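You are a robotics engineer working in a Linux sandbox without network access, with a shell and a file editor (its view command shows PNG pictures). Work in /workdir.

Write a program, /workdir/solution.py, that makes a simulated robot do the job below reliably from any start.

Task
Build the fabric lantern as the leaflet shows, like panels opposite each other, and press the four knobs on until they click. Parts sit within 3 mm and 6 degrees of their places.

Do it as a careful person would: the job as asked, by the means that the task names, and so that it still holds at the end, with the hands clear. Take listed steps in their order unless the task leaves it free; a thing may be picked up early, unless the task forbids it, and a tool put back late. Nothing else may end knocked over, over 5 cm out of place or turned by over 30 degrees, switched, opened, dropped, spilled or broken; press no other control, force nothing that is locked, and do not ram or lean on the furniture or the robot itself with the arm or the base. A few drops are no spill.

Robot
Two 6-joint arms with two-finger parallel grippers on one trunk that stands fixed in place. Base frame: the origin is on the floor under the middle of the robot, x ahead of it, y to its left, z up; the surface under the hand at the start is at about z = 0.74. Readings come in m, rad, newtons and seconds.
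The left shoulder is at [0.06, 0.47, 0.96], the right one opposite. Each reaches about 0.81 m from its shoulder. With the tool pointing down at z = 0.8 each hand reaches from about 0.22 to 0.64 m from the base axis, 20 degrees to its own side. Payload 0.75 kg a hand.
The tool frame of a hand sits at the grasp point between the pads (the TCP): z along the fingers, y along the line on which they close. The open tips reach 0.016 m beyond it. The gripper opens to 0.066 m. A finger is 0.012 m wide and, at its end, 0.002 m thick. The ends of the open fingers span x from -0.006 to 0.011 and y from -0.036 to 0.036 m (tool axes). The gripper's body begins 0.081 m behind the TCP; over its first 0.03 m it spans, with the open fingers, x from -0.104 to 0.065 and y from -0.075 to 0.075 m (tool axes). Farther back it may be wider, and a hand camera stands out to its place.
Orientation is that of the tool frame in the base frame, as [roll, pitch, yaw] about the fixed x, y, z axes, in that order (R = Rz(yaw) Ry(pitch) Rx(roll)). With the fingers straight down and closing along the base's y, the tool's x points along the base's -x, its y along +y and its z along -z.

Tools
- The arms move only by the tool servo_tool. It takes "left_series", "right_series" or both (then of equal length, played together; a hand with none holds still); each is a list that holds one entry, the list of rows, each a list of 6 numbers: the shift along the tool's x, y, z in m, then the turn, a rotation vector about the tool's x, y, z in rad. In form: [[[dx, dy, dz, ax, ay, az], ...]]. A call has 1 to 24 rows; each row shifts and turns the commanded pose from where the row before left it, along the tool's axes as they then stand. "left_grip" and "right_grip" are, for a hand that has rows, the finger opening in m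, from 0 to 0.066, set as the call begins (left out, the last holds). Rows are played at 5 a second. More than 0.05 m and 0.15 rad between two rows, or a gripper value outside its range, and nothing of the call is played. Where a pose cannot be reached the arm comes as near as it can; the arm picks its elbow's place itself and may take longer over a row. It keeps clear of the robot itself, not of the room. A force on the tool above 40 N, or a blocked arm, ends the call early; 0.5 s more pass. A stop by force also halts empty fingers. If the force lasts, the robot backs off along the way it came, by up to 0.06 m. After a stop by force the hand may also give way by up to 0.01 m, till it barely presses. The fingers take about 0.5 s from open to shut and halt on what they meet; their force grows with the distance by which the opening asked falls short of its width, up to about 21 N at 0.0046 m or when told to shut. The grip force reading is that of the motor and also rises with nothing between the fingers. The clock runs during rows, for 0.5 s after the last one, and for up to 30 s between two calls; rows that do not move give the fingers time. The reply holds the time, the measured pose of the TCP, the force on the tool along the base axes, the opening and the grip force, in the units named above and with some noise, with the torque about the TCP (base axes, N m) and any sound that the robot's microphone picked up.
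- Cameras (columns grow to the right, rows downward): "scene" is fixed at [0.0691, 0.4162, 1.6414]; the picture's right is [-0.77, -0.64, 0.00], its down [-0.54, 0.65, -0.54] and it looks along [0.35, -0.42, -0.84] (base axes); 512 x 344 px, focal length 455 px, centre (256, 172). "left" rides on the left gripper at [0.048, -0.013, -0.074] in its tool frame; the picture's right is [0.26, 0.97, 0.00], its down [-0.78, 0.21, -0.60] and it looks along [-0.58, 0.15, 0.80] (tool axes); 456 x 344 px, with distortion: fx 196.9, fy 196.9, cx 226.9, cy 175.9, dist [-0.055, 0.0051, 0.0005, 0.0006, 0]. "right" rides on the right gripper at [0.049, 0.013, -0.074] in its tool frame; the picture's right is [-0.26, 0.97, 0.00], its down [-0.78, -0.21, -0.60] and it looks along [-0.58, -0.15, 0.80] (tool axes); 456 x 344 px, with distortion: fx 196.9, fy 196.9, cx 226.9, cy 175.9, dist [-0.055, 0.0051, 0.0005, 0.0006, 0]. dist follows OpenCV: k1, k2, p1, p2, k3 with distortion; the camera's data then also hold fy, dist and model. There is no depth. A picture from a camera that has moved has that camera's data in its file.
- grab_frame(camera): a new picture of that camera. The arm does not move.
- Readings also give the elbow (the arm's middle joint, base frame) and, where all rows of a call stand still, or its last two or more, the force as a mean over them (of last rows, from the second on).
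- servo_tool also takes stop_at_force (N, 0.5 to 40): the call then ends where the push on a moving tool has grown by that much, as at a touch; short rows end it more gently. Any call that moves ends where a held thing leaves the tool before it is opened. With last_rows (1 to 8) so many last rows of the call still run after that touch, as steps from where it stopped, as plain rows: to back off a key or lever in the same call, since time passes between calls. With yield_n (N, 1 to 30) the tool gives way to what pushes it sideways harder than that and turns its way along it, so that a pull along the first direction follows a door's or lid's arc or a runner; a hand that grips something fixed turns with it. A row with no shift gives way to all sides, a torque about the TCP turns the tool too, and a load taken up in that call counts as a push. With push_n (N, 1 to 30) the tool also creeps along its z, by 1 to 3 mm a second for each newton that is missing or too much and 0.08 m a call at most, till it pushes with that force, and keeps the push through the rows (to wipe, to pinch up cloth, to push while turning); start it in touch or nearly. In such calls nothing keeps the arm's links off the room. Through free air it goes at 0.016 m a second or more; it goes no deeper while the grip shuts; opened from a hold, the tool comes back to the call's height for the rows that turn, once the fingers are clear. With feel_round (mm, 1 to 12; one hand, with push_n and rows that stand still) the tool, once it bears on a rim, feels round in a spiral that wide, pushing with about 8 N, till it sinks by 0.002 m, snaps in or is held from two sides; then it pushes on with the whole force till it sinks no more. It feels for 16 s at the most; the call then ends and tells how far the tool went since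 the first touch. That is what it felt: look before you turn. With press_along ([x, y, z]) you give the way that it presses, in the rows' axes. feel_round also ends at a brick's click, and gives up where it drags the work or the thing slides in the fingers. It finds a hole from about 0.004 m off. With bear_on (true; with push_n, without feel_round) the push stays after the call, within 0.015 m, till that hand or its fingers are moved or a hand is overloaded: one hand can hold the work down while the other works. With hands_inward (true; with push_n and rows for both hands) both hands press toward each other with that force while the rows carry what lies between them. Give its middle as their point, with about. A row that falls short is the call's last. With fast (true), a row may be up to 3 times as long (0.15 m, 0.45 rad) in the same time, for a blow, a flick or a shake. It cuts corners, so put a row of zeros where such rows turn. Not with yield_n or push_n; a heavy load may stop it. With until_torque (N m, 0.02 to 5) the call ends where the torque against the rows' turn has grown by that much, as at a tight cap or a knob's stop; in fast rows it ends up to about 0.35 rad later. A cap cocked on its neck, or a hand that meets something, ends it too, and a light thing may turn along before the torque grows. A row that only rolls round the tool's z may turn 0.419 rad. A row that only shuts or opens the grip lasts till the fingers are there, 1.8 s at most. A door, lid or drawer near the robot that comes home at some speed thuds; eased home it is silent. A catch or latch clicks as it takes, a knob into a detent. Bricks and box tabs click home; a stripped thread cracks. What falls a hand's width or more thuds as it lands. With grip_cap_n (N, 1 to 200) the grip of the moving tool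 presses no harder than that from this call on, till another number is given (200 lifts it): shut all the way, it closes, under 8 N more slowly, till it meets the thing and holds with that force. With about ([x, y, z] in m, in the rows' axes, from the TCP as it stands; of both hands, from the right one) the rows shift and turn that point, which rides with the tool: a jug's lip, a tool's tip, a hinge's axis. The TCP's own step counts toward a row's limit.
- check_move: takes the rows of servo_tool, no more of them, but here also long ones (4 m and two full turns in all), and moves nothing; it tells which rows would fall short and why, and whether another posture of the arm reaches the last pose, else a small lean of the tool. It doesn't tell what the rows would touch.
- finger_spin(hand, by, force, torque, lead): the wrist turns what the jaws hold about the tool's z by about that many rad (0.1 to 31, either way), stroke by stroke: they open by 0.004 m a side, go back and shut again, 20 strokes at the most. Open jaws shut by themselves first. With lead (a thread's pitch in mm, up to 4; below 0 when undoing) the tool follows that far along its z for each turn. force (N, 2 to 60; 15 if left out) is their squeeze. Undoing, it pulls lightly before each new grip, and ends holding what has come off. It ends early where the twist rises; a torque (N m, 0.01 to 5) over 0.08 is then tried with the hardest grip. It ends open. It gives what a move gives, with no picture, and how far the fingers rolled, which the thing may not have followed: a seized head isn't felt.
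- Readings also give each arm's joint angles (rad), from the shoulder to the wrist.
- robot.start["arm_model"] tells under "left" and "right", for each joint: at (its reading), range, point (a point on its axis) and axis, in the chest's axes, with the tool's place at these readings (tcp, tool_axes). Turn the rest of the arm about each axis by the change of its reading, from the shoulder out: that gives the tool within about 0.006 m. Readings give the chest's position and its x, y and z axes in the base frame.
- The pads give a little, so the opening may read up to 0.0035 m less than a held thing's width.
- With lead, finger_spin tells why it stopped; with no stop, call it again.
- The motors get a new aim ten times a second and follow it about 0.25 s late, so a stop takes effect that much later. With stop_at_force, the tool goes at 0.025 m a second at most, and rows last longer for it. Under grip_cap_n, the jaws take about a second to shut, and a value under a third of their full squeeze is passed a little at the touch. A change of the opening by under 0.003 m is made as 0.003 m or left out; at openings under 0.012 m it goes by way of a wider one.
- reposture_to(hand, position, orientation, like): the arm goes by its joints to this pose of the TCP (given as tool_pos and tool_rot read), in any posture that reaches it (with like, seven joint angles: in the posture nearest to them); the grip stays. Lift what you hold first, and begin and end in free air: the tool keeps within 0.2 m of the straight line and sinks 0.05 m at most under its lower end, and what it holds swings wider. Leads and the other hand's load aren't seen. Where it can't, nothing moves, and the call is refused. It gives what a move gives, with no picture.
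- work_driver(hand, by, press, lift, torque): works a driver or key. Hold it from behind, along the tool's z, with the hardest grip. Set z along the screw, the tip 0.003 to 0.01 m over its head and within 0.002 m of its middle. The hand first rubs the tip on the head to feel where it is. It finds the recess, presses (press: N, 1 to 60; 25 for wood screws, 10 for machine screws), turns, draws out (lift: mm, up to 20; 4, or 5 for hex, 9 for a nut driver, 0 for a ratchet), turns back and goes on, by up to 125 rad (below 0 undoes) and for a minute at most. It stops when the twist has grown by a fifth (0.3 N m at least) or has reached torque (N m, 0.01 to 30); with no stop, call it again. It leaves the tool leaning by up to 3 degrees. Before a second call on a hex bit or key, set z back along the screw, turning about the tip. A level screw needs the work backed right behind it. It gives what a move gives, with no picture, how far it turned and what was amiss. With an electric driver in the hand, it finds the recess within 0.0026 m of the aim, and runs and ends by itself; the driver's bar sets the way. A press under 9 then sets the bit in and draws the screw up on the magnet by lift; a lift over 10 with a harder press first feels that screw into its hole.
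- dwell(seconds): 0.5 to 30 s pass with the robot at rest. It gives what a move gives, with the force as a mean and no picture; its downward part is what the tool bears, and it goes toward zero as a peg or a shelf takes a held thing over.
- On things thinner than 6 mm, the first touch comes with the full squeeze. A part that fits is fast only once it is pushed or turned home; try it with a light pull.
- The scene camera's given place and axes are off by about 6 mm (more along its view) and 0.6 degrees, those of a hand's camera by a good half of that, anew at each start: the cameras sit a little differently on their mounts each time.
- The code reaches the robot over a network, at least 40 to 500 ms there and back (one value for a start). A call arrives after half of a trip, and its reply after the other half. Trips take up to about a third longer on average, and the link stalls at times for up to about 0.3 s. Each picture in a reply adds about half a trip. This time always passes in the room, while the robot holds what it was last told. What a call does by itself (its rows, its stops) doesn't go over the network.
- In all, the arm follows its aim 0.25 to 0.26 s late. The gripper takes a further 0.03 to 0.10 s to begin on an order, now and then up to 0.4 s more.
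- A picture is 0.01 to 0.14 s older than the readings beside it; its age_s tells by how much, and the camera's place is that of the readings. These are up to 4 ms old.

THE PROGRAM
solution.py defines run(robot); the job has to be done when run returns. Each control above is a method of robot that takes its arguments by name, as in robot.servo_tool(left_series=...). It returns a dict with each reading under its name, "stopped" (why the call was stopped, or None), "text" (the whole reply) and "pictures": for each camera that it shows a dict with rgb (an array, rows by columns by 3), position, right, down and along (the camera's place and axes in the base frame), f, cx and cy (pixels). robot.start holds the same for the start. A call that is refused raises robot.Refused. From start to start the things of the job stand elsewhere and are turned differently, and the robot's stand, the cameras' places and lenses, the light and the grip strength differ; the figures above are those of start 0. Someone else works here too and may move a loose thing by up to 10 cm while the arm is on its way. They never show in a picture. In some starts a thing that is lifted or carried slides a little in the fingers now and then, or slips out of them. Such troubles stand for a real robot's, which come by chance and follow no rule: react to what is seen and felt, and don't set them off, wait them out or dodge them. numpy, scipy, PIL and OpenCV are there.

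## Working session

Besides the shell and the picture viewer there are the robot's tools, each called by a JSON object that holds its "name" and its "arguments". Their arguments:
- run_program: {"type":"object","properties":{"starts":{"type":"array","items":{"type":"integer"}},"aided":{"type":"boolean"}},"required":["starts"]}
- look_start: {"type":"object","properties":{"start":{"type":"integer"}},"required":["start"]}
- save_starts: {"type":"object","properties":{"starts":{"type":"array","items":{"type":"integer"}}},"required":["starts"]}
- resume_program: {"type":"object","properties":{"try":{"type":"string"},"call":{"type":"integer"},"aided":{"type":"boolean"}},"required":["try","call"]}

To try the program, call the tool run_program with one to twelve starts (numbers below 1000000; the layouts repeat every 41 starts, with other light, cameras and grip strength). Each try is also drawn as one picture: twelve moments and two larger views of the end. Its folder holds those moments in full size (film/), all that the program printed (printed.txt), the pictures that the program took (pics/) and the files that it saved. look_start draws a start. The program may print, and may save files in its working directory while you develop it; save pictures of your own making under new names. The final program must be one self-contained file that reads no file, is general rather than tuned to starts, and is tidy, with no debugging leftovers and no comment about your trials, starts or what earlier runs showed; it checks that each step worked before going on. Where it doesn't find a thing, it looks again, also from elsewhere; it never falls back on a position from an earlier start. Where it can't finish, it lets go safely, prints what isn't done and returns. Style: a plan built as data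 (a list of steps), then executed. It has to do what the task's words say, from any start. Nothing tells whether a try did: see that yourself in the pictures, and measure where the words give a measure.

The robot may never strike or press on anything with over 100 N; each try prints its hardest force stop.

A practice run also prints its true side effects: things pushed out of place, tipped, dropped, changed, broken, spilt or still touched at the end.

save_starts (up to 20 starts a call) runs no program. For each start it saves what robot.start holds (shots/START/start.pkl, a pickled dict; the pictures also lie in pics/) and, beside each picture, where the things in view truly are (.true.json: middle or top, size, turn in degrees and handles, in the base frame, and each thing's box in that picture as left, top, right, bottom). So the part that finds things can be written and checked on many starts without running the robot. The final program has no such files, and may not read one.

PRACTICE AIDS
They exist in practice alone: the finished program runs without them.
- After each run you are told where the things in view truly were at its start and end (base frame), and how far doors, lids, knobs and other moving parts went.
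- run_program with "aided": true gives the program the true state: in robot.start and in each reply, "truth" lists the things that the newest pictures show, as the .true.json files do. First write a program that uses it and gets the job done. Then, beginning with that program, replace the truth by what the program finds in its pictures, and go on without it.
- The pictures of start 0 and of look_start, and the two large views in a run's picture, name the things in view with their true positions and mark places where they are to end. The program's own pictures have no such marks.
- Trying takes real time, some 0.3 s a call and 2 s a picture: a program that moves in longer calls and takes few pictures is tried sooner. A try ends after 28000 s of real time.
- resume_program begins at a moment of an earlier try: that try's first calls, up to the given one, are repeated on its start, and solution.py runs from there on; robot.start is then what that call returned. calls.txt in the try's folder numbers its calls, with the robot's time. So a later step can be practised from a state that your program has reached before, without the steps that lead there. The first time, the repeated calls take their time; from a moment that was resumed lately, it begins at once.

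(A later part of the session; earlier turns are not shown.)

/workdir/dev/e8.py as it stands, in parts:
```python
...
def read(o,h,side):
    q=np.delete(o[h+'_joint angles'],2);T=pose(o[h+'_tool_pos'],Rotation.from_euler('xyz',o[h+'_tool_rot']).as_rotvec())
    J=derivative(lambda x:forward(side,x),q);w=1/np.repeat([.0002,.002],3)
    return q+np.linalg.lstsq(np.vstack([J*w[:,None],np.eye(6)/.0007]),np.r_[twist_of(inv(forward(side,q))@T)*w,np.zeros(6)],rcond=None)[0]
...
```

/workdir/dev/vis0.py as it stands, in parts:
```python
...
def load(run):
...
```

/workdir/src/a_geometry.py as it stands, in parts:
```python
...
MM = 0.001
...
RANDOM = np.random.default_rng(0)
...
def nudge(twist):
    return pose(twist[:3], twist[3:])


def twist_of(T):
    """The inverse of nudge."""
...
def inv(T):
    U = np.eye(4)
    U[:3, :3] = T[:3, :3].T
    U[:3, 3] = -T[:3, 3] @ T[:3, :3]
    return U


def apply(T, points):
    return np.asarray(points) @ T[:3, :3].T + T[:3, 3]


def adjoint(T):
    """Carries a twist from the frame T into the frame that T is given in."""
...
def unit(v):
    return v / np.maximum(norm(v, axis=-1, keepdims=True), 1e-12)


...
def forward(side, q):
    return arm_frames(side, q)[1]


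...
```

View /workdir/v/a.png

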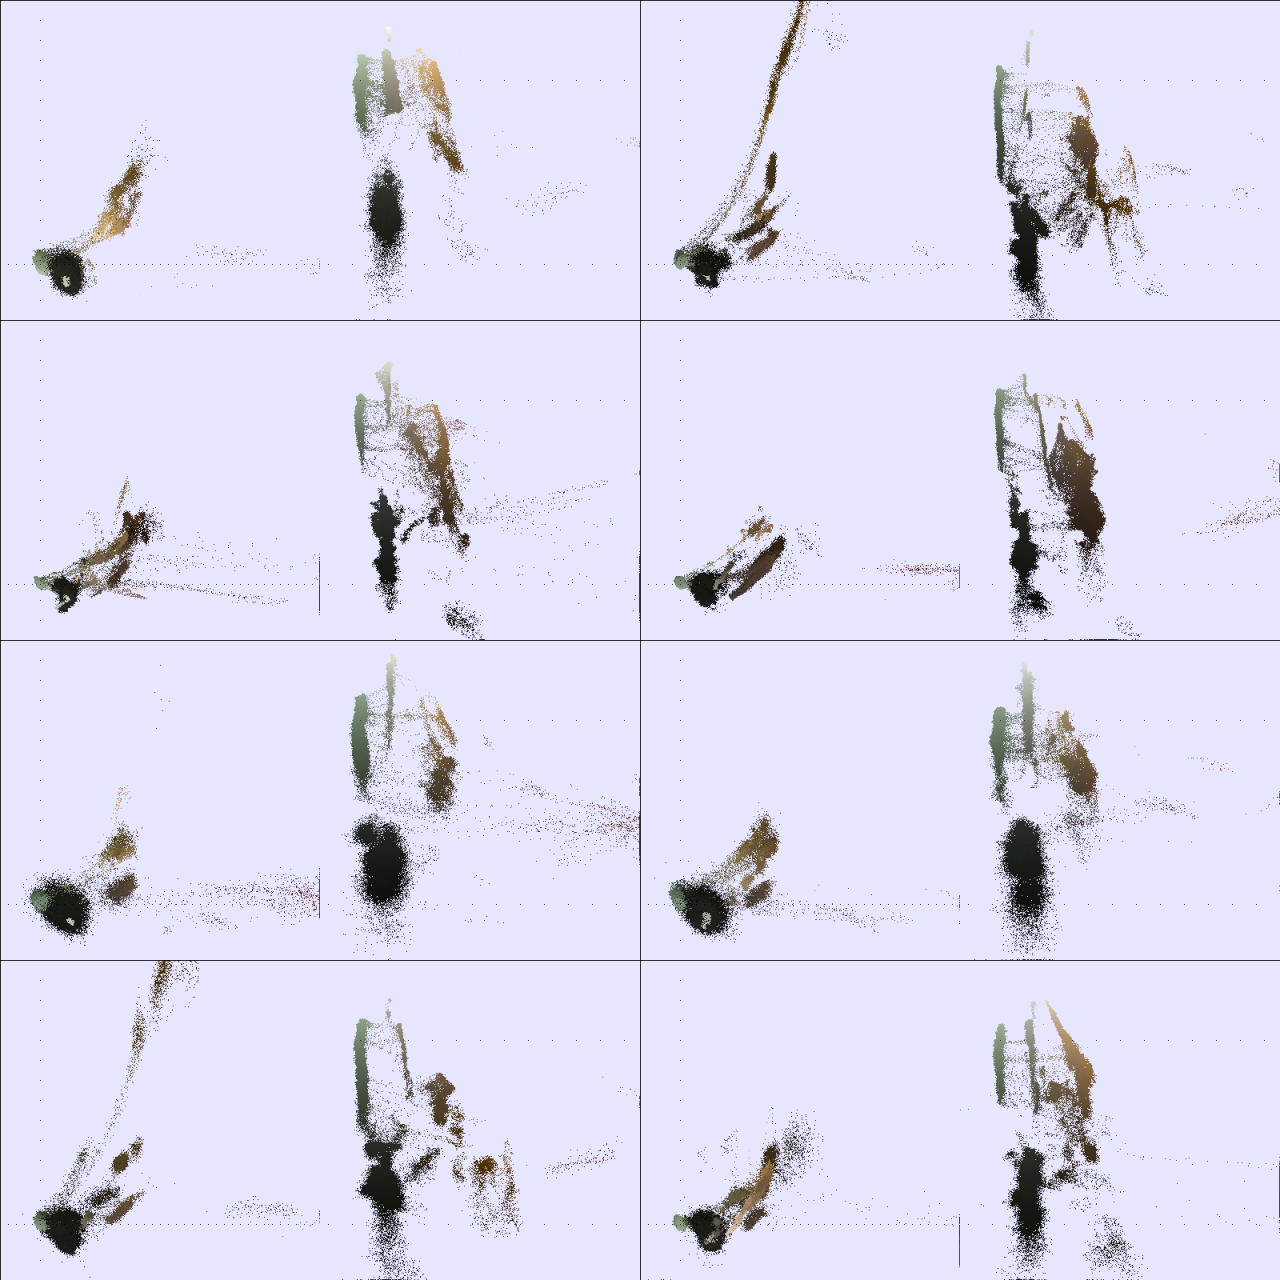

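```bash
cd /workdir; cat > src/b_shapes.py <<'E'

# ------------------------------------------------------------------------------------------------ shapes

GREEN, BLACK, WALNUT, PALE, RED, BRASS, WHITE, CREAM, LIGHT = range(9)
TENON, SOCKET, BASE_TOP, POST_LENGTH, PIN, PLATE = 16, 50, 24, 140, 19, 8


def box(x, y, low, high, at=(0, 0), bevel=0):
    """The corners of a box with half widths x and y."""
    corners = np.array(list(itertools.product((-1, 1), repeat=3)))
    half = np.array([x, y, (high - low) / 2])
    cuts = bevel * (1 - np.eye(3)) if bevel else [0]
    return np.vstack([corners * (half - cut) for cut in cuts]) + [*at, (high + low) / 2]


def lathe(*profile, at=(0, 0), sides=16):
    """The corners of an upright round body with the given (radius, height) profile."""
    angles = (np.arange(sides) + 0.5) * 2 * np.pi / sides
    grow = 1 / np.sinc(1 / sides) ** 2
    return np.array([[at[0] + grow * r * np.cos(a), at[1] + grow * r * np.sin(a), z]
                     for r, z in profile for a in angles])


class Solid:
    """A convex body with convex holes. A rough one hides things, but its outline is not measured."""

    def __init__(self, material, *corners, holes=(), rough=False):
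        self.material, self.rough = material, rough
        self.holes = [Solid(material, hole) for hole in holes]
        self.corners = np.vstack(corners) * MM
        self.middle = (self.corners.min(0) + self.corners.max(0)) / 2
        self.radius = norm(self.corners - self.middle, axis=1).max()
        hull = ConvexHull(self.corners)
        self.planes, face = np.unique(hull.equations.round(7), axis=0, return_inverse=True)
        face = face.ravel()
        self.edges = np.array([[*np.delete(hull.simplices[i], k), face[i], face[j]]
                               for (i, k), j in np.ndenumerate(hull.neighbors) if face[i] < face[j]])

    def heights(self, points):
        """How far points lie outside of each face."""
        return points @ self.planes[:, :3].T + self.planes[:, 3]

    def crossing(self, eye, rays):
        """The nearness (1 / depth) at which rays enter and leave, and the face they enter by."""
        height = self.heights(eye) + 1e-12
        near = rays @ (self.planes[:, :3].T / -height)
        entering = np.where(height > 0, near, np.inf)
        return entering.min(1), np.where(height < 0, near, 0).max(1).clip(0), entering.argmin(1)

    def hit(self, eye, rays):
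        """The nearness of the surface along rays (0 for a miss) and its normal (0 inside a hole)."""
        near, far, face = self.crossing(eye, rays)
        normal = self.planes[face, :3]
        for hole in self.holes:
            enter, leave, _ = hole.crossing(eye, rays)
            inside = (enter * 1.0001 >= near) & (near > leave)
            near[inside], normal[inside] = leave[inside], 0
        return np.where((near > far * 1.0001) & (near < np.inf), near, 0), normal

    def edges_from(self, eye):
        """The ends of the edges that may show from the eye: outline, sharp creases and rims of holes."""
        front = self.heights(eye) > 0
        a, b = self.edges[:, 2:].T
        show = (front[a] != front[b]) | (front[a] & self.sharp())
        return np.vstack([self.corners[self.edges[show, :2]]] +
                         [hole.corners[hole.edges[hole.sharp(), :2]] for hole in self.holes])

    def sharp(self):
        return (self.planes[self.edges[:, 2], :3] * self.planes[self.edges[:, 3], :3]).sum(1) < 0.3

    def wire(self, step):
        """Points along all edges."""
        return np.vstack([np.linspace(a, b, int(norm(b - a) / step) + 2) for a, b in self.corners[self.edges[:, :2]]])


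class Kind:
    """A rigid shape that looks the same in `folds` turns about its z axis (0: in any turn)."""

    def __init__(self, name, folds, *solids, step=6 * MM):
        self.name, self.folds, self.solids = name, folds, solids
        wire = np.vstack([solid.wire(step) for solid in solids])
        self.points = wire[np.unique((wire / step * 2).round(), axis=0, return_index=True)[1]]
        self.middle = (wire.min(0) + wire.max(0)) / 2
        self.radius = norm(wire - self.middle, axis=1).max()


CORNERS = [(-SOCKET, -SOCKET), (SOCKET, -SOCKET), (SOCKET, SOCKET), (-SOCKET, SOCKET)]
BASE = Kind("base", 4, Solid(WALNUT, box(68, 68, 0, BASE_TOP), holes=[
    lathe((23, 18), (23, BASE_TOP), sides=24), *(box(6.4, 6.4, 7, BASE_TOP, at) for at in CORNERS)]))
CUP = Kind("cup", 0, Solid(BRASS, lathe((20.5, 0), (22, 1.5), (22, 20), sides=24),
                           holes=[lathe((19, 3), (19, 20), sides=24)]))
CANDLE = Kind("candle", 0, Solid(WHITE, lathe((17, 0), (18, 1.5), (18, 40), sides=24)),
              Solid(BRASS, lathe((3.5, 40), (4, 48), (1.5, 59), sides=6), rough=True))
KNOB = Kind("knob", 0, Solid(RED, lathe((10, 0), (11, 2), (11, 15), (9, 18))))
POST = Kind("post", 1,
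            Solid(PALE, box(9, 9, 0, POST_LENGTH),
                  holes=[box(2.25, 3, 0, POST_LENGTH, (6.75, 0)), box(3, 2.25, 0, POST_LENGTH, (0, 6.75))]),
            Solid(PALE, box(6, 6, 1.2 - TENON, 0), box(4.8, 4.8, -TENON, 0)),
            Solid(PALE, lathe((4, POST_LENGTH), (4, POST_LENGTH + 16), (2.5, POST_LENGTH + PIN), sides=12)))
RED_PANEL, CREAM_PANEL = (
    Kind(name, 2, Solid(WALNUT, box(45, 2.5, 0, 139, bevel=0.5), holes=[box(37, 2.5, 8, 131)]),
         Solid(fabric, box(37, 0.5, 8, 131)))
    for name, fabric in (("red panel", RED), ("cream panel", CREAM)))
TOP = Kind("top frame", 2,
           Solid(WALNUT, box(68, 68, 0, PLATE), holes=[
               box(34, 34, 0, PLATE), *(lathe((5, 0), (5, PLATE), at=at, sides=12) for at in CORNERS)]),
           *(Solid(PALE, lathe((7, PLATE), (5, 48), at=(x, 0), sides=8), rough=True) for x in (-45, 45)),
           Solid(PALE, lathe((3, -48), (5, -38), (5, 38), (3, 48), at=(51, 0), sides=8)[:, ::-1], rough=True))
POST_RACK = Kind("post rack", 2, Solid(PALE, box(105, 30, 0, 24)))
PANEL_RACK = Kind("panel rack", 2, Solid(PALE, box(100, 55, 0, 24)))
LEAFLET = Kind("leaflet", 1, Solid(WHITE, box(210, 96, 0, 1), box(210, 1, 264, 265, (0, 40))))
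STAND = Kind("robot's stand", 1, Solid(BLACK, box(200, 700, 0, 95, (-20, 0)), rough=True), step=0.05)
FOREARM_SHAPE = Kind("forearm", 1, Solid(BLACK, box(38, 38, -30, 330), rough=True), step=0.025)
GRIPPER_BODY = Kind("gripper", 1, Solid(BLACK, box(33, 76, -112, -74), rough=True),
                    Solid(BLACK, box(18, 30, -120, -62, (52, 0)), rough=True),
                    Solid(BLACK, box(38, 28, -150, -81, (-68, 0)), rough=True),
                    Solid(BLACK, box(38, 42, -220, -100), rough=True), step=0.012)
FINGER_HULL = [(-3.5, 0, 17), (8.5, 0, 17), (-3.5, 3, 17), (8.5, 3.5, 17), (-21.5, 4, -35), (-21.5, 22, -35),
               (16, 18, -18), (28, 4, -42), (28, 30, -42), (-30, 4, -70), (-30, 32, -70), (28, 32, -70), (28, 8, -70)]
FINGER_EDGES = [(-2.2, 0, 16.4), (-20.47, 5.05, -35), (7.7, 0, 16.4), (7.6, 2.53, 16.4), (14.72, 16.99, -18)]
GRIP_POINT = pose((2.7 * MM, 0, 14 * MM))


def finger_shapes(corners, opening, rough):
    finger = np.array(corners) + [0, opening / MM / 2, 0]
    return Kind("fingers", 1, *(Solid(BLACK, finger * [1, sign, 1], rough=rough) for sign in (1, -1)))

E
cat > src/c_picture.py <<'E'

# ---------------------------------------------------------------------------------------------- pictures

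# Colours relative to the table, as logarithms of red / green, green / blue and brightness:
# the material, the means, the spreads, and the correlations of the pairs 0-1, 0-2 and 1-2.
COLOURS = [
    (GREEN, (0.00, 0.00, -0.15), (0.03, 0.03, 0.35), (0, 0, 0)),
    (BLACK, (0.10, -0.03, -1.40), (0.05, 0.06, 0.35), (0, 0, 0)),
    (WALNUT, (0.30, 0.06, -0.85), (0.07, 0.06, 0.35), (0.6, -0.3, -0.3)),
    (PALE, (0.29, 0.26, -0.20), (0.05, 0.10, 0.35), (0.5, -0.5, -0.5)),
    (RED, (0.85, 0.04, -0.90), (0.25, 0.08, 0.45), (0, 0, 0)),
    (BRASS, (0.38, 0.95, -0.70), (0.12, 0.30, 0.45), (0.6, 0, 0)),
    (WHITE, (0.12, -0.02, 0.10), (0.03, 0.05, 0.30), (0, 0, 0)),
    (CREAM, (0.21, 0.13, -0.40), (0.04, 0.05, 0.30), (0.5, 0, 0)),
]
LENS = np.array([-0.055, 0.0051, 0.0005, 0.0006, 0])


def blur(image, sigma):
    return cv2.GaussianBlur(image, (0, 0), sigma)


def sample(image, pixels, how=cv2.INTER_LINEAR):
    """The image's values at an array of pixels, shaped (n, 2) or (m, n, 2)."""
    grid = np.float32(pixels.reshape(len(pixels), -1, 2))
    values = cv2.remap(image, grid, None, how, borderMode=cv2.BORDER_REPLICATE)
    return values.reshape(pixels.shape[:-1] + image.shape[2:])


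class Picture:
    """A picture with its lens and, in cues, a map for each material of how much a pixel looks like it."""

    def __init__(self, data, table_colour):
        self.rgb = blur(np.float32(data["rgb"]), 0.7)
        self.size = np.array(self.rgb.shape[1::-1])
        self.focal, self.centre = data["f"], np.array([data["cx"], data["cy"]]) - 0.5
        self.lens = np.array(data.get("dist", LENS), float)
        colour = blur(self.rgb, 0.5) + 6
        red, green, blue = cv2.split(colour)
        greenish = (green > 1.05 * red) & (green > 1.06 * blue) & (green > 70)
        self.table_colour = np.median(colour[greenish], 0) if greenish.mean() > 0.04 else table_colour
        red, green, blue = cv2.split(np.log(colour / np.float32(self.table_colour)))
        self.features = np.dstack([red - green, green - blue, (red + green + blue) / 3])
        odds = np.zeros((LIGHT, *red.shape), np.float32)
        for material, mean, spread, (ab, ac, bc) in COLOURS:
            root = np.linalg.cholesky(np.array([[1, ab, ac], [ab, 1, bc], [ac, bc, 1]]) * np.outer(spread, spread))
            off = cv2.transform(self.features - np.float32(mean), np.linalg.inv(root))
            odds[material] += (1 + cv2.transform(off * off, np.ones((1, 3))) / 7) ** -5 / np.prod(np.diag(root))
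        self.cues = np.concatenate([odds / (odds.sum(0) + 1e-9), self.features[None, ..., 2]])

    def project(self, points):
        depth = np.maximum(points[..., 2], 1e-3)
        x, y = (points[..., 0] / depth).clip(-3, 3), (points[..., 1] / depth).clip(-3, 3)
        k1, k2, p1, p2 = self.lens[:4]
        r = np.minimum(x * x + y * y, 4)
        gain = 1 + r * (k1 + k2 * r) + 2 * (p1 * y + p2 * x)
        return np.stack([x * gain + p2 * r, y * gain + p1 * r], -1) * self.focal + self.centre

    def rays(self, pixels):
        rays = np.ones((len(pixels), 3))
        rays[:, :2] = (pixels - self.centre) / self.focal
        for _ in range(5):
            rays[:, :2] += (pixels - self.project(rays)) * 1.08 / self.focal
        return rays

    def shows(self, pixels, border=3):
        return np.all((pixels > border) & (pixels < self.size - 1 - border), -1)

    def cue(self, materials, pixels):
        """The value of each pixel in the map of its own material."""
        pixels = pixels.clip(0, self.size - 1)
        pixels[..., 1] += self.size[1] * materials
        return sample(self.cues.reshape(-1, self.size[0]), pixels)

    def find_edges(self, pixels, normals, materials, reach):
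        """Along each normal, the offset and the strength of the edge at which the material ends."""
        steps = np.arange(-np.ceil(reach) - 2, np.ceil(reach) + 2.1, 0.5)
        line = pixels[:, None] + steps[:, None] * normals[:, None]
        along = normals[:, None, ::-1] * [1, -1]
        colour = sum(sample(self.rgb, line + k * along, cv2.INTER_CUBIC) for k in (-1, 0, 1)) / 3
        cue = self.cue(materials[:, None], line)
        slope = norm(colour[:, 4:-2] - colour[:, 2:-4], axis=2)
        before, here, after = slope[:, :-2], slope[:, 1:-1], slope[:, 2:]
        fall = cue[:, :-8] - cue[:, 8:]
        merit = np.sqrt(here) * fall.clip(0, 0.6) * np.exp(-0.5 * (steps[4:-4] / reach) ** 2)
        merit *= (here >= before) & (here >= after) & (fall > 0.15) & (here > 5)
        best = np.arange(len(pixels)), merit.argmax(1)
        bend = np.minimum(before[best] - 2 * here[best] + after[best], -1e-6)
        offset = steps[4:-4][best[1]] + 0.25 * ((before[best] - after[best]) / bend).clip(-1, 1)
        return offset, here[best] * (merit[best] > 0)

E
cat > src/d_world.py <<'E'

# ------------------------------------------------------------------------------------- model of the scene

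def spread(across, height, lean, yaw):
    """Standard deviations of a pose from lengths in mm and angles in rad."""
    return np.array([across * MM, across * MM, height * MM, lean, lean, yaw])


class Frame:
    """A pose relative to a parent frame, with its share of the filter's state."""

    def __init__(self, world, parent, local, deviation):
        self.world, self.parent, self.local = world, parent, local
        self.slot = world.allot(self, deviation)

    @property
    def pose(self):
        return self.parent.pose @ self.local if self.parent else self.local

    def own_motion(self):
        return np.eye(6)

    def motion(self):
        """The frame's twist in the robot's base frame for each entry of the state."""
        J = self.parent.motion() if self.parent else np.zeros((6, len(self.world.covariance)))
        J[:, self.slot] = adjoint(self.pose) @ self.own_motion()
        return J

    def correct(self, change):
        self.local = self.local @ nudge(change)

    def rides_on(self, frame):
        return self is frame or (self.parent is not None and self.parent.rides_on(frame))

    def loosen(self, deviation, about=None):
        """Admits that the frame may have moved; the deviations hold in the world pose `about`."""
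        A = np.diag(deviation) if about is None else adjoint(inv(self.pose) @ about) * deviation
        self.world.covariance[self.slot, self.slot] += A @ A.T

    def attach(self, parent, deviation, local=None, about=None):
        """Makes the frame ride on a new parent, where it is now or at the given local pose."""
        if local is None:
            local = inv(parent.pose) @ self.pose if parent else self.pose
        self.parent, self.local = parent, local
        self.world.fade(self, 0)
        self.loosen(deviation, about)


class Thing(Frame):
    def __init__(self, world, kind, parent, local, deviation):
        super().__init__(world, parent, local, deviation)
        self.kind, self.seen, self.sightings, self.misses = kind, -1, 0, 0

    @property
    def middle(self):
        return apply(self.pose, self.kind.middle)


Body = namedtuple("Body", "kind pose")
Outline = namedtuple("Outline", "points directions materials share")
Match = namedtuple("Match", "pose information quality count")


def cast(bodies, rays):
    """What rays from the origin meet first: its nearness, body, material, normal and roughness."""
    count = len(rays)
    near, owner, material = np.zeros(count), np.full(count, -1), np.full(count, GREEN)
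    normal, rough = np.zeros((count, 3)), np.zeros(count, bool)
    directions = unit(rays)
    for number, (kind, T) in enumerate(bodies):
        eye = inv(T)[:3, 3]
        for solid in kind.solids:
            middle = apply(T, solid.middle)
            tangent = middle @ middle - solid.radius**2
            some = np.flatnonzero(directions @ middle > (np.sqrt(tangent) if tangent > 0 else -1))
            if len(some):
                nearness, normals = solid.hit(eye, rays[some] @ T[:3, :3])
                first = nearness > near[some]
                some = some[first]
                near[some], normal[some] = nearness[first], normals[first] @ T[:3, :3].T
                owner[some], material[some], rough[some] = number, solid.material, solid.rough
    return near, owner, material, normal, rough


class Matcher:
    """Fits one shape to a picture. All poses are in the camera's frame; others are the bodies around it."""

    def __init__(self, picture, upward, kind, others, riders=()):
        self.picture, self.upward, self.kind, self.others, self.riders = picture, upward, kind, others, riders

    def bodies(self, X):
        return [Body(self.kind, X), *(Body(kind, X @ T) for kind, T in self.riders), *self.others]

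    def place(self, X, points, directions):
        """The pixels of edge points and the normals of the edges there."""
        pixels = self.picture.project(apply(X, points))
        along = unit(self.picture.project(apply(X, points + 1e-5 * directions)) - pixels)
        return pixels, along[:, ::-1] * [1, -1]

    def outline(self, X):
        """Points on those edges that should show; their material lies against the normal."""
        eye = inv(X)[:3, 3]
        ends = np.vstack([solid.edges_from(eye) for solid in self.kind.solids if not solid.rough])
        sights = unit(ends - eye)
        length = norm(sights[:, 1] - sights[:, 0], axis=1) * self.picture.focal
        counts = np.where(length > 0.7, np.maximum(length / 3, 1), 0).astype(int)
        if not counts.any():
            return None
        shares = np.concatenate([(np.arange(n) + 0.5) / n for n in counts if n])
        starts, spans = np.repeat(ends[:, 0], counts, 0), np.repeat(ends[:, 1] - ends[:, 0], counts, 0)
        points, directions = starts + shares[:, None] * spans, unit(spans)
        unhidden = cast([Body(self.kind, X)], apply(X, points))[0] < 1.002
        pixels, normals = self.place(X, points, directions)
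        keep = unhidden & self.picture.shows(pixels) & (apply(X, points)[:, 2] > 0.02)
        if keep.sum() < 6:
            return None
        points, directions, pixels, normals = points[keep], directions[keep], pixels[keep], normals[keep]
        probes = np.vstack([pixels + k * normals for k in (-2, -0.5, 0.5, 2)])
        near, owner, material, facing, rough = (
            a.reshape(4, len(points), *a.shape[1:]) for a in cast(self.bodies(X), self.picture.rays(probes)))
        depth = apply(X, points)[:, 2]
        clear = ~((owner > 0) & (near * (depth - 0.008) > 1)).any(0)
        shade = np.where(facing.any(2), 0.6 + 0.4 * (facing @ self.upward), 0.2)
        even = (material[0] == material[1]) & (material[2] == material[3]) & ~rough.any(0)
        border = (material[1] != material[2])
        step = shade[1] - shade[2]
        crease = ~border & (abs(step) > 0.3) & (abs(shade[0] - shade[3] - step) < 0.2)
        flip = np.where(border, owner[1] != 0, step < 0)
        materials = np.where(border, np.where(flip, material[2], material[1]), LIGHT)
        directions[flip] *= -1
        keep = clear & even & (border | crease) & (owner[1:3] == 0).any(0)
        if keep.sum() < 6:
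            return None
        return Outline(points[keep], directions[keep], materials[keep], clear.sum() / unhidden.sum())

    def slopes(self, X, points, normals):
        """How far each point moves along its normal, in pixels, for each twist of the shape."""
        moved = np.array([apply(X @ nudge(step), points) for step in np.vstack([np.zeros(6), 1e-6 * np.eye(6)])])
        pixels = self.picture.project(moved)
        return ((pixels[1:] - pixels[0]) * normals).sum(2).T * 1e6

    def search(self, X, outline, covariance):
        """The twist, drawn from ever narrower distributions, that lays the outline on its material."""
        some = RANDOM.permutation(len(outline.points))[:100]
        points, materials = outline.points[some], outline.materials[some]
        _, normals = self.place(X, points, outline.directions[some])
        root = np.linalg.cholesky(covariance)
        slopes = self.slopes(X, points, normals) @ root
        draws = np.vstack([np.zeros(6), 1.3 * RANDOM.normal(size=(500, 6))])
        width = np.sqrt((slopes**2).sum(1).mean())
        for _ in range(2 + int(np.log2(max(width, 1)))):
            twists = draws @ root.T
            moved = points + twists[:, None, :3] + np.cross(twists[:, None, 3:], points)
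            pixels = self.picture.project(np.float32(apply(X, moved)))
            falls = [self.picture.cue(materials, pixels - k * normals) - self.picture.cue(materials, pixels + k * normals)
                     for k in (1.5, np.clip(width / 2, 3, 8))]
            score = np.clip(falls, -0.2, 0.8).mean((0, 2)) - 0.004 * (draws**2).sum(1)
            best = draws[np.argsort(-score)[:10]]
            width /= 2
            narrow = np.linalg.inv(4 * np.eye(6) + slopes.T @ slopes * 6 / len(slopes) / width**2)
            draws = np.vstack([best, best.repeat(20, 0) + RANDOM.normal(size=(200, 6)) @ np.linalg.cholesky(narrow).T])
        return root @ best[0]

    def fit(self, X, covariance):
        """The best match near the pose X, or None where too little of the shape can be seen."""
        outline = self.outline(X)
        if outline is None:
            return None
        covariance = covariance + 1e-12 * np.eye(6)
        normals = self.place(X, *outline[:2])[1]
        slopes = self.slopes(X, outline.points, normals)
        twist = np.zeros(6)
        if ((slopes @ covariance) * slopes).sum(1).mean() > 1:
            twist = self.search(X, outline, covariance)
            outline = self.outline(X @ nudge(twist)) or outline
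        prior = np.linalg.inv(covariance)
        for reach in (3, 2, 1.5):
            pixels, normals = self.place(X @ nudge(twist), *outline[:2])
            offset, strength = self.picture.find_edges(pixels, normals, outline.materials, reach)
            slopes, change = self.slopes(X @ nudge(twist), outline.points, normals), np.zeros(6)
            for scale in np.array([1, 0.6, 0.4, 0.3]) * reach:
                miss = offset - slopes @ change
                weight = strength**2 / (strength**2 + 15**2) / (1 + (miss / scale) ** 2) ** 2 / 0.5**2
                information = slopes.T * weight @ slopes
                change = np.linalg.solve(prior + information, slopes.T @ (weight * offset) - prior @ twist)
            twist = twist_of(nudge(twist) @ nudge(change))
        worth = np.where(outline.materials == LIGHT, 0.3, 1)
        found = (strength > 0) & (abs(offset - slopes @ change) < 1)
        self.last = outline, found
        return Match(X @ nudge(twist), information, worth[found].sum() / worth.sum(), worth.sum())


class World:
    """All frames with their joint covariance, and the things that are known to be there."""

    def __init__(self):
        self.covariance = np.zeros((0, 0))
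        self.frames, self.things, self.arms = [], [], []
        self.looks = 0

    def allot(self, frame, deviation):
        slot = slice(len(self.covariance), len(self.covariance) + len(deviation))
        self.covariance = np.pad(self.covariance, (0, len(deviation)))
        self.covariance[slot, slot] = np.diag(np.square(deviation))
        self.frames.append(frame)
        return slot

    def fade(self, frame, keep):
        self.covariance[frame.slot] *= keep
        self.covariance[:, frame.slot] *= keep

    def add(self, kind, parent, local, deviation):
        self.things.append(Thing(self, kind, parent, local, deviation))
        return self.things[-1]

    def forget(self, thing):
        self.things = [other for other in self.things if not other.rides_on(thing)]

    def all(self, *kinds):
        return [thing for thing in self.things if thing.kind in kinds]

    def relation(self, frame, viewer):
        """The frame's pose as the viewer has it, that pose's slopes by the state, and its covariance."""
        H = adjoint(inv(frame.pose)) @ (frame.motion() - viewer.motion())
        return inv(viewer.pose) @ frame.pose, H, H @ self.covariance @ H.T

    def absorb(self, frame, camera, match):
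        """The Kalman update for a measured pose of the frame in the camera."""
        floor = np.diag(np.repeat([0.0005 * norm(match.pose[:3, 3]), 0.001], 3) ** 2)
        information = np.linalg.solve(np.eye(6) + match.information @ floor, match.information)
        total = np.zeros(len(self.covariance))
        for _ in range(3):
            X, H, S = self.relation(frame, camera)
            gain = self.covariance @ H.T @ np.linalg.solve(np.eye(6) + information @ S, information)
            change = gain @ (twist_of(inv(X) @ match.pose) + H @ total) - total
            total += change
            for each in self.frames:
                each.correct(change[each.slot])
            if abs(change).max() < 0.004:
                break
        self.covariance -= gain @ H @ self.covariance
        self.covariance = (self.covariance + self.covariance.T) / 2

E
```

```text
(no output)
```

```bash
cd /workdir; cat > /tmp/t.py <<'E'
import pickle,sys
exec(open('src/a_geometry.py').read())
np.set_printoptions(suppress=True,linewidth=200,precision=2)
CAM={'right':pose([.04855,.01285,-.0736],[-.448,-.5827,1.759]),'left':pose([.0479,-.0131,-.0733],[-.5438,-.419,1.265])}
cp=lambda p:pose(p['position'],Rotation.from_matrix(np.array([p[k] for k in('right','down','along')]).T).as_rotvec())
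tp=lambda o,h:pose(o[h+'_tool_pos'],Rotation.from_euler('xyz',o[h+'_tool_rot']).as_rotvec())
D=[d for d in pickle.load(open(f'runs/012_start3/d.pkl','rb')) if d['h']=='right'];print(D[0]['p'])
for d in D[:10]:
    j=np.delete(d['o']['right_joint angles'],2);F=forward(-1,j)
    print(twist_of(inv(F)@tp(d['o'],'right'))*1e3,twist_of(inv(F)@cp(d['p'])@inv(CAM['right']))*1e3)
for h,s in(('left',1),('right',-1)):
    X=[];Y=[]
    for k in range(41):
        o=pickle.load(open(f'shots/{k}/start.pkl','rb'));F=forward(s,np.delete(o[h+'_joint angles'],2))
        X.append(twist_of(inv(F)@cp(o['pictures'][h])@inv(CAM[h]))*1e3);Y.append(twist_of(inv(F)@tp(o,h))*1e3)
    print(h,np.mean(X,0),np.std(X,0),np.mean(Y,0),np.std(Y,0))
E
python /tmp/t.py
```

```text
{'position': array([ 0.48, -0.55,  1.12]), 'right': array([ 0.73,  0.68, -0.01]), 'down': array([ 0.56, -0.59,  0.58]), 'along': array([ 0.39, -0.44, -0.81]), 'f': 196.9, 'cx': 226.9, 'cy': 175.9, 'fy': 196.9, 'dist': array([-0.06,  0.01,  0.  ,  0.  ,  0.  ]), 'model': 'radial', 'age_s': 0.045}
[-0.06  0.48 -0.54 -2.56 -2.63 -0.68] [-0.36  0.42 -0.79 -1.43 -3.77  0.29]
[ 0.15  0.11  0.15 -1.24 -0.95  0.82] [-0.1   0.21 -0.04  0.01 -1.91  0.53]
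[-0.28 -0.17 -0.47 -0.76 -1.31  2.44] [-0.41  0.06 -0.37  0.08 -2.67  1.94]
[ 0.21 -0.03  0.24  0.79 -0.15  1.37] [ 0.    0.05  0.17 -0.22 -0.87  1.9 ]
[ 0.01  0.08 -0.28  0.15 -0.59 -0.23] [-0.27  0.26 -0.44  0.88 -2.46  0.11]
[ 0.06  0.44  0.26 -0.04  0.88  0.79] [-0.02  0.75  0.32  0.06 -0.51  0.1 ]
[ 0.06  0.14  0.1   0.99 -1.34  0.92] [-0.53  0.36  0.07  0.35 -2.06  1.5 ]
[-0.05  0.37  0.25 -1.05 -0.82  1.87] [-0.33  0.55  0.02 -0.44 -2.35  1.18]
[-0.18 -0.38 -0.01  0.16 -1.03  1.18] [ 0.36 -0.67 -0.41  1.56  2.14  1.98]
[-0.08 -0.24 -0.61 -1.16 -2.04  1.11] [-0.68  0.17 -0.46 -1.1  -3.23  2.17]
left [ 0.43  0.04  0.1   0.05 -0.69 -1.24] [0.59 0.57 0.32 1.09 0.88 1.26] [-0.09 -0.15 -0.03  0.06 -0.75 -0.42] [0.27 0.22 0.3  0.86 0.97 1.15]
right [-0.08 -0.14  0.05 -0.22 -0.88  1.49] [0.37 0.29 0.32 0.96 1.13 1.11] [-0.05 -0.12  0.02  0.02 -0.75  1.29] [0.29 0.23 0.28 0.79 1.   1.08]
```

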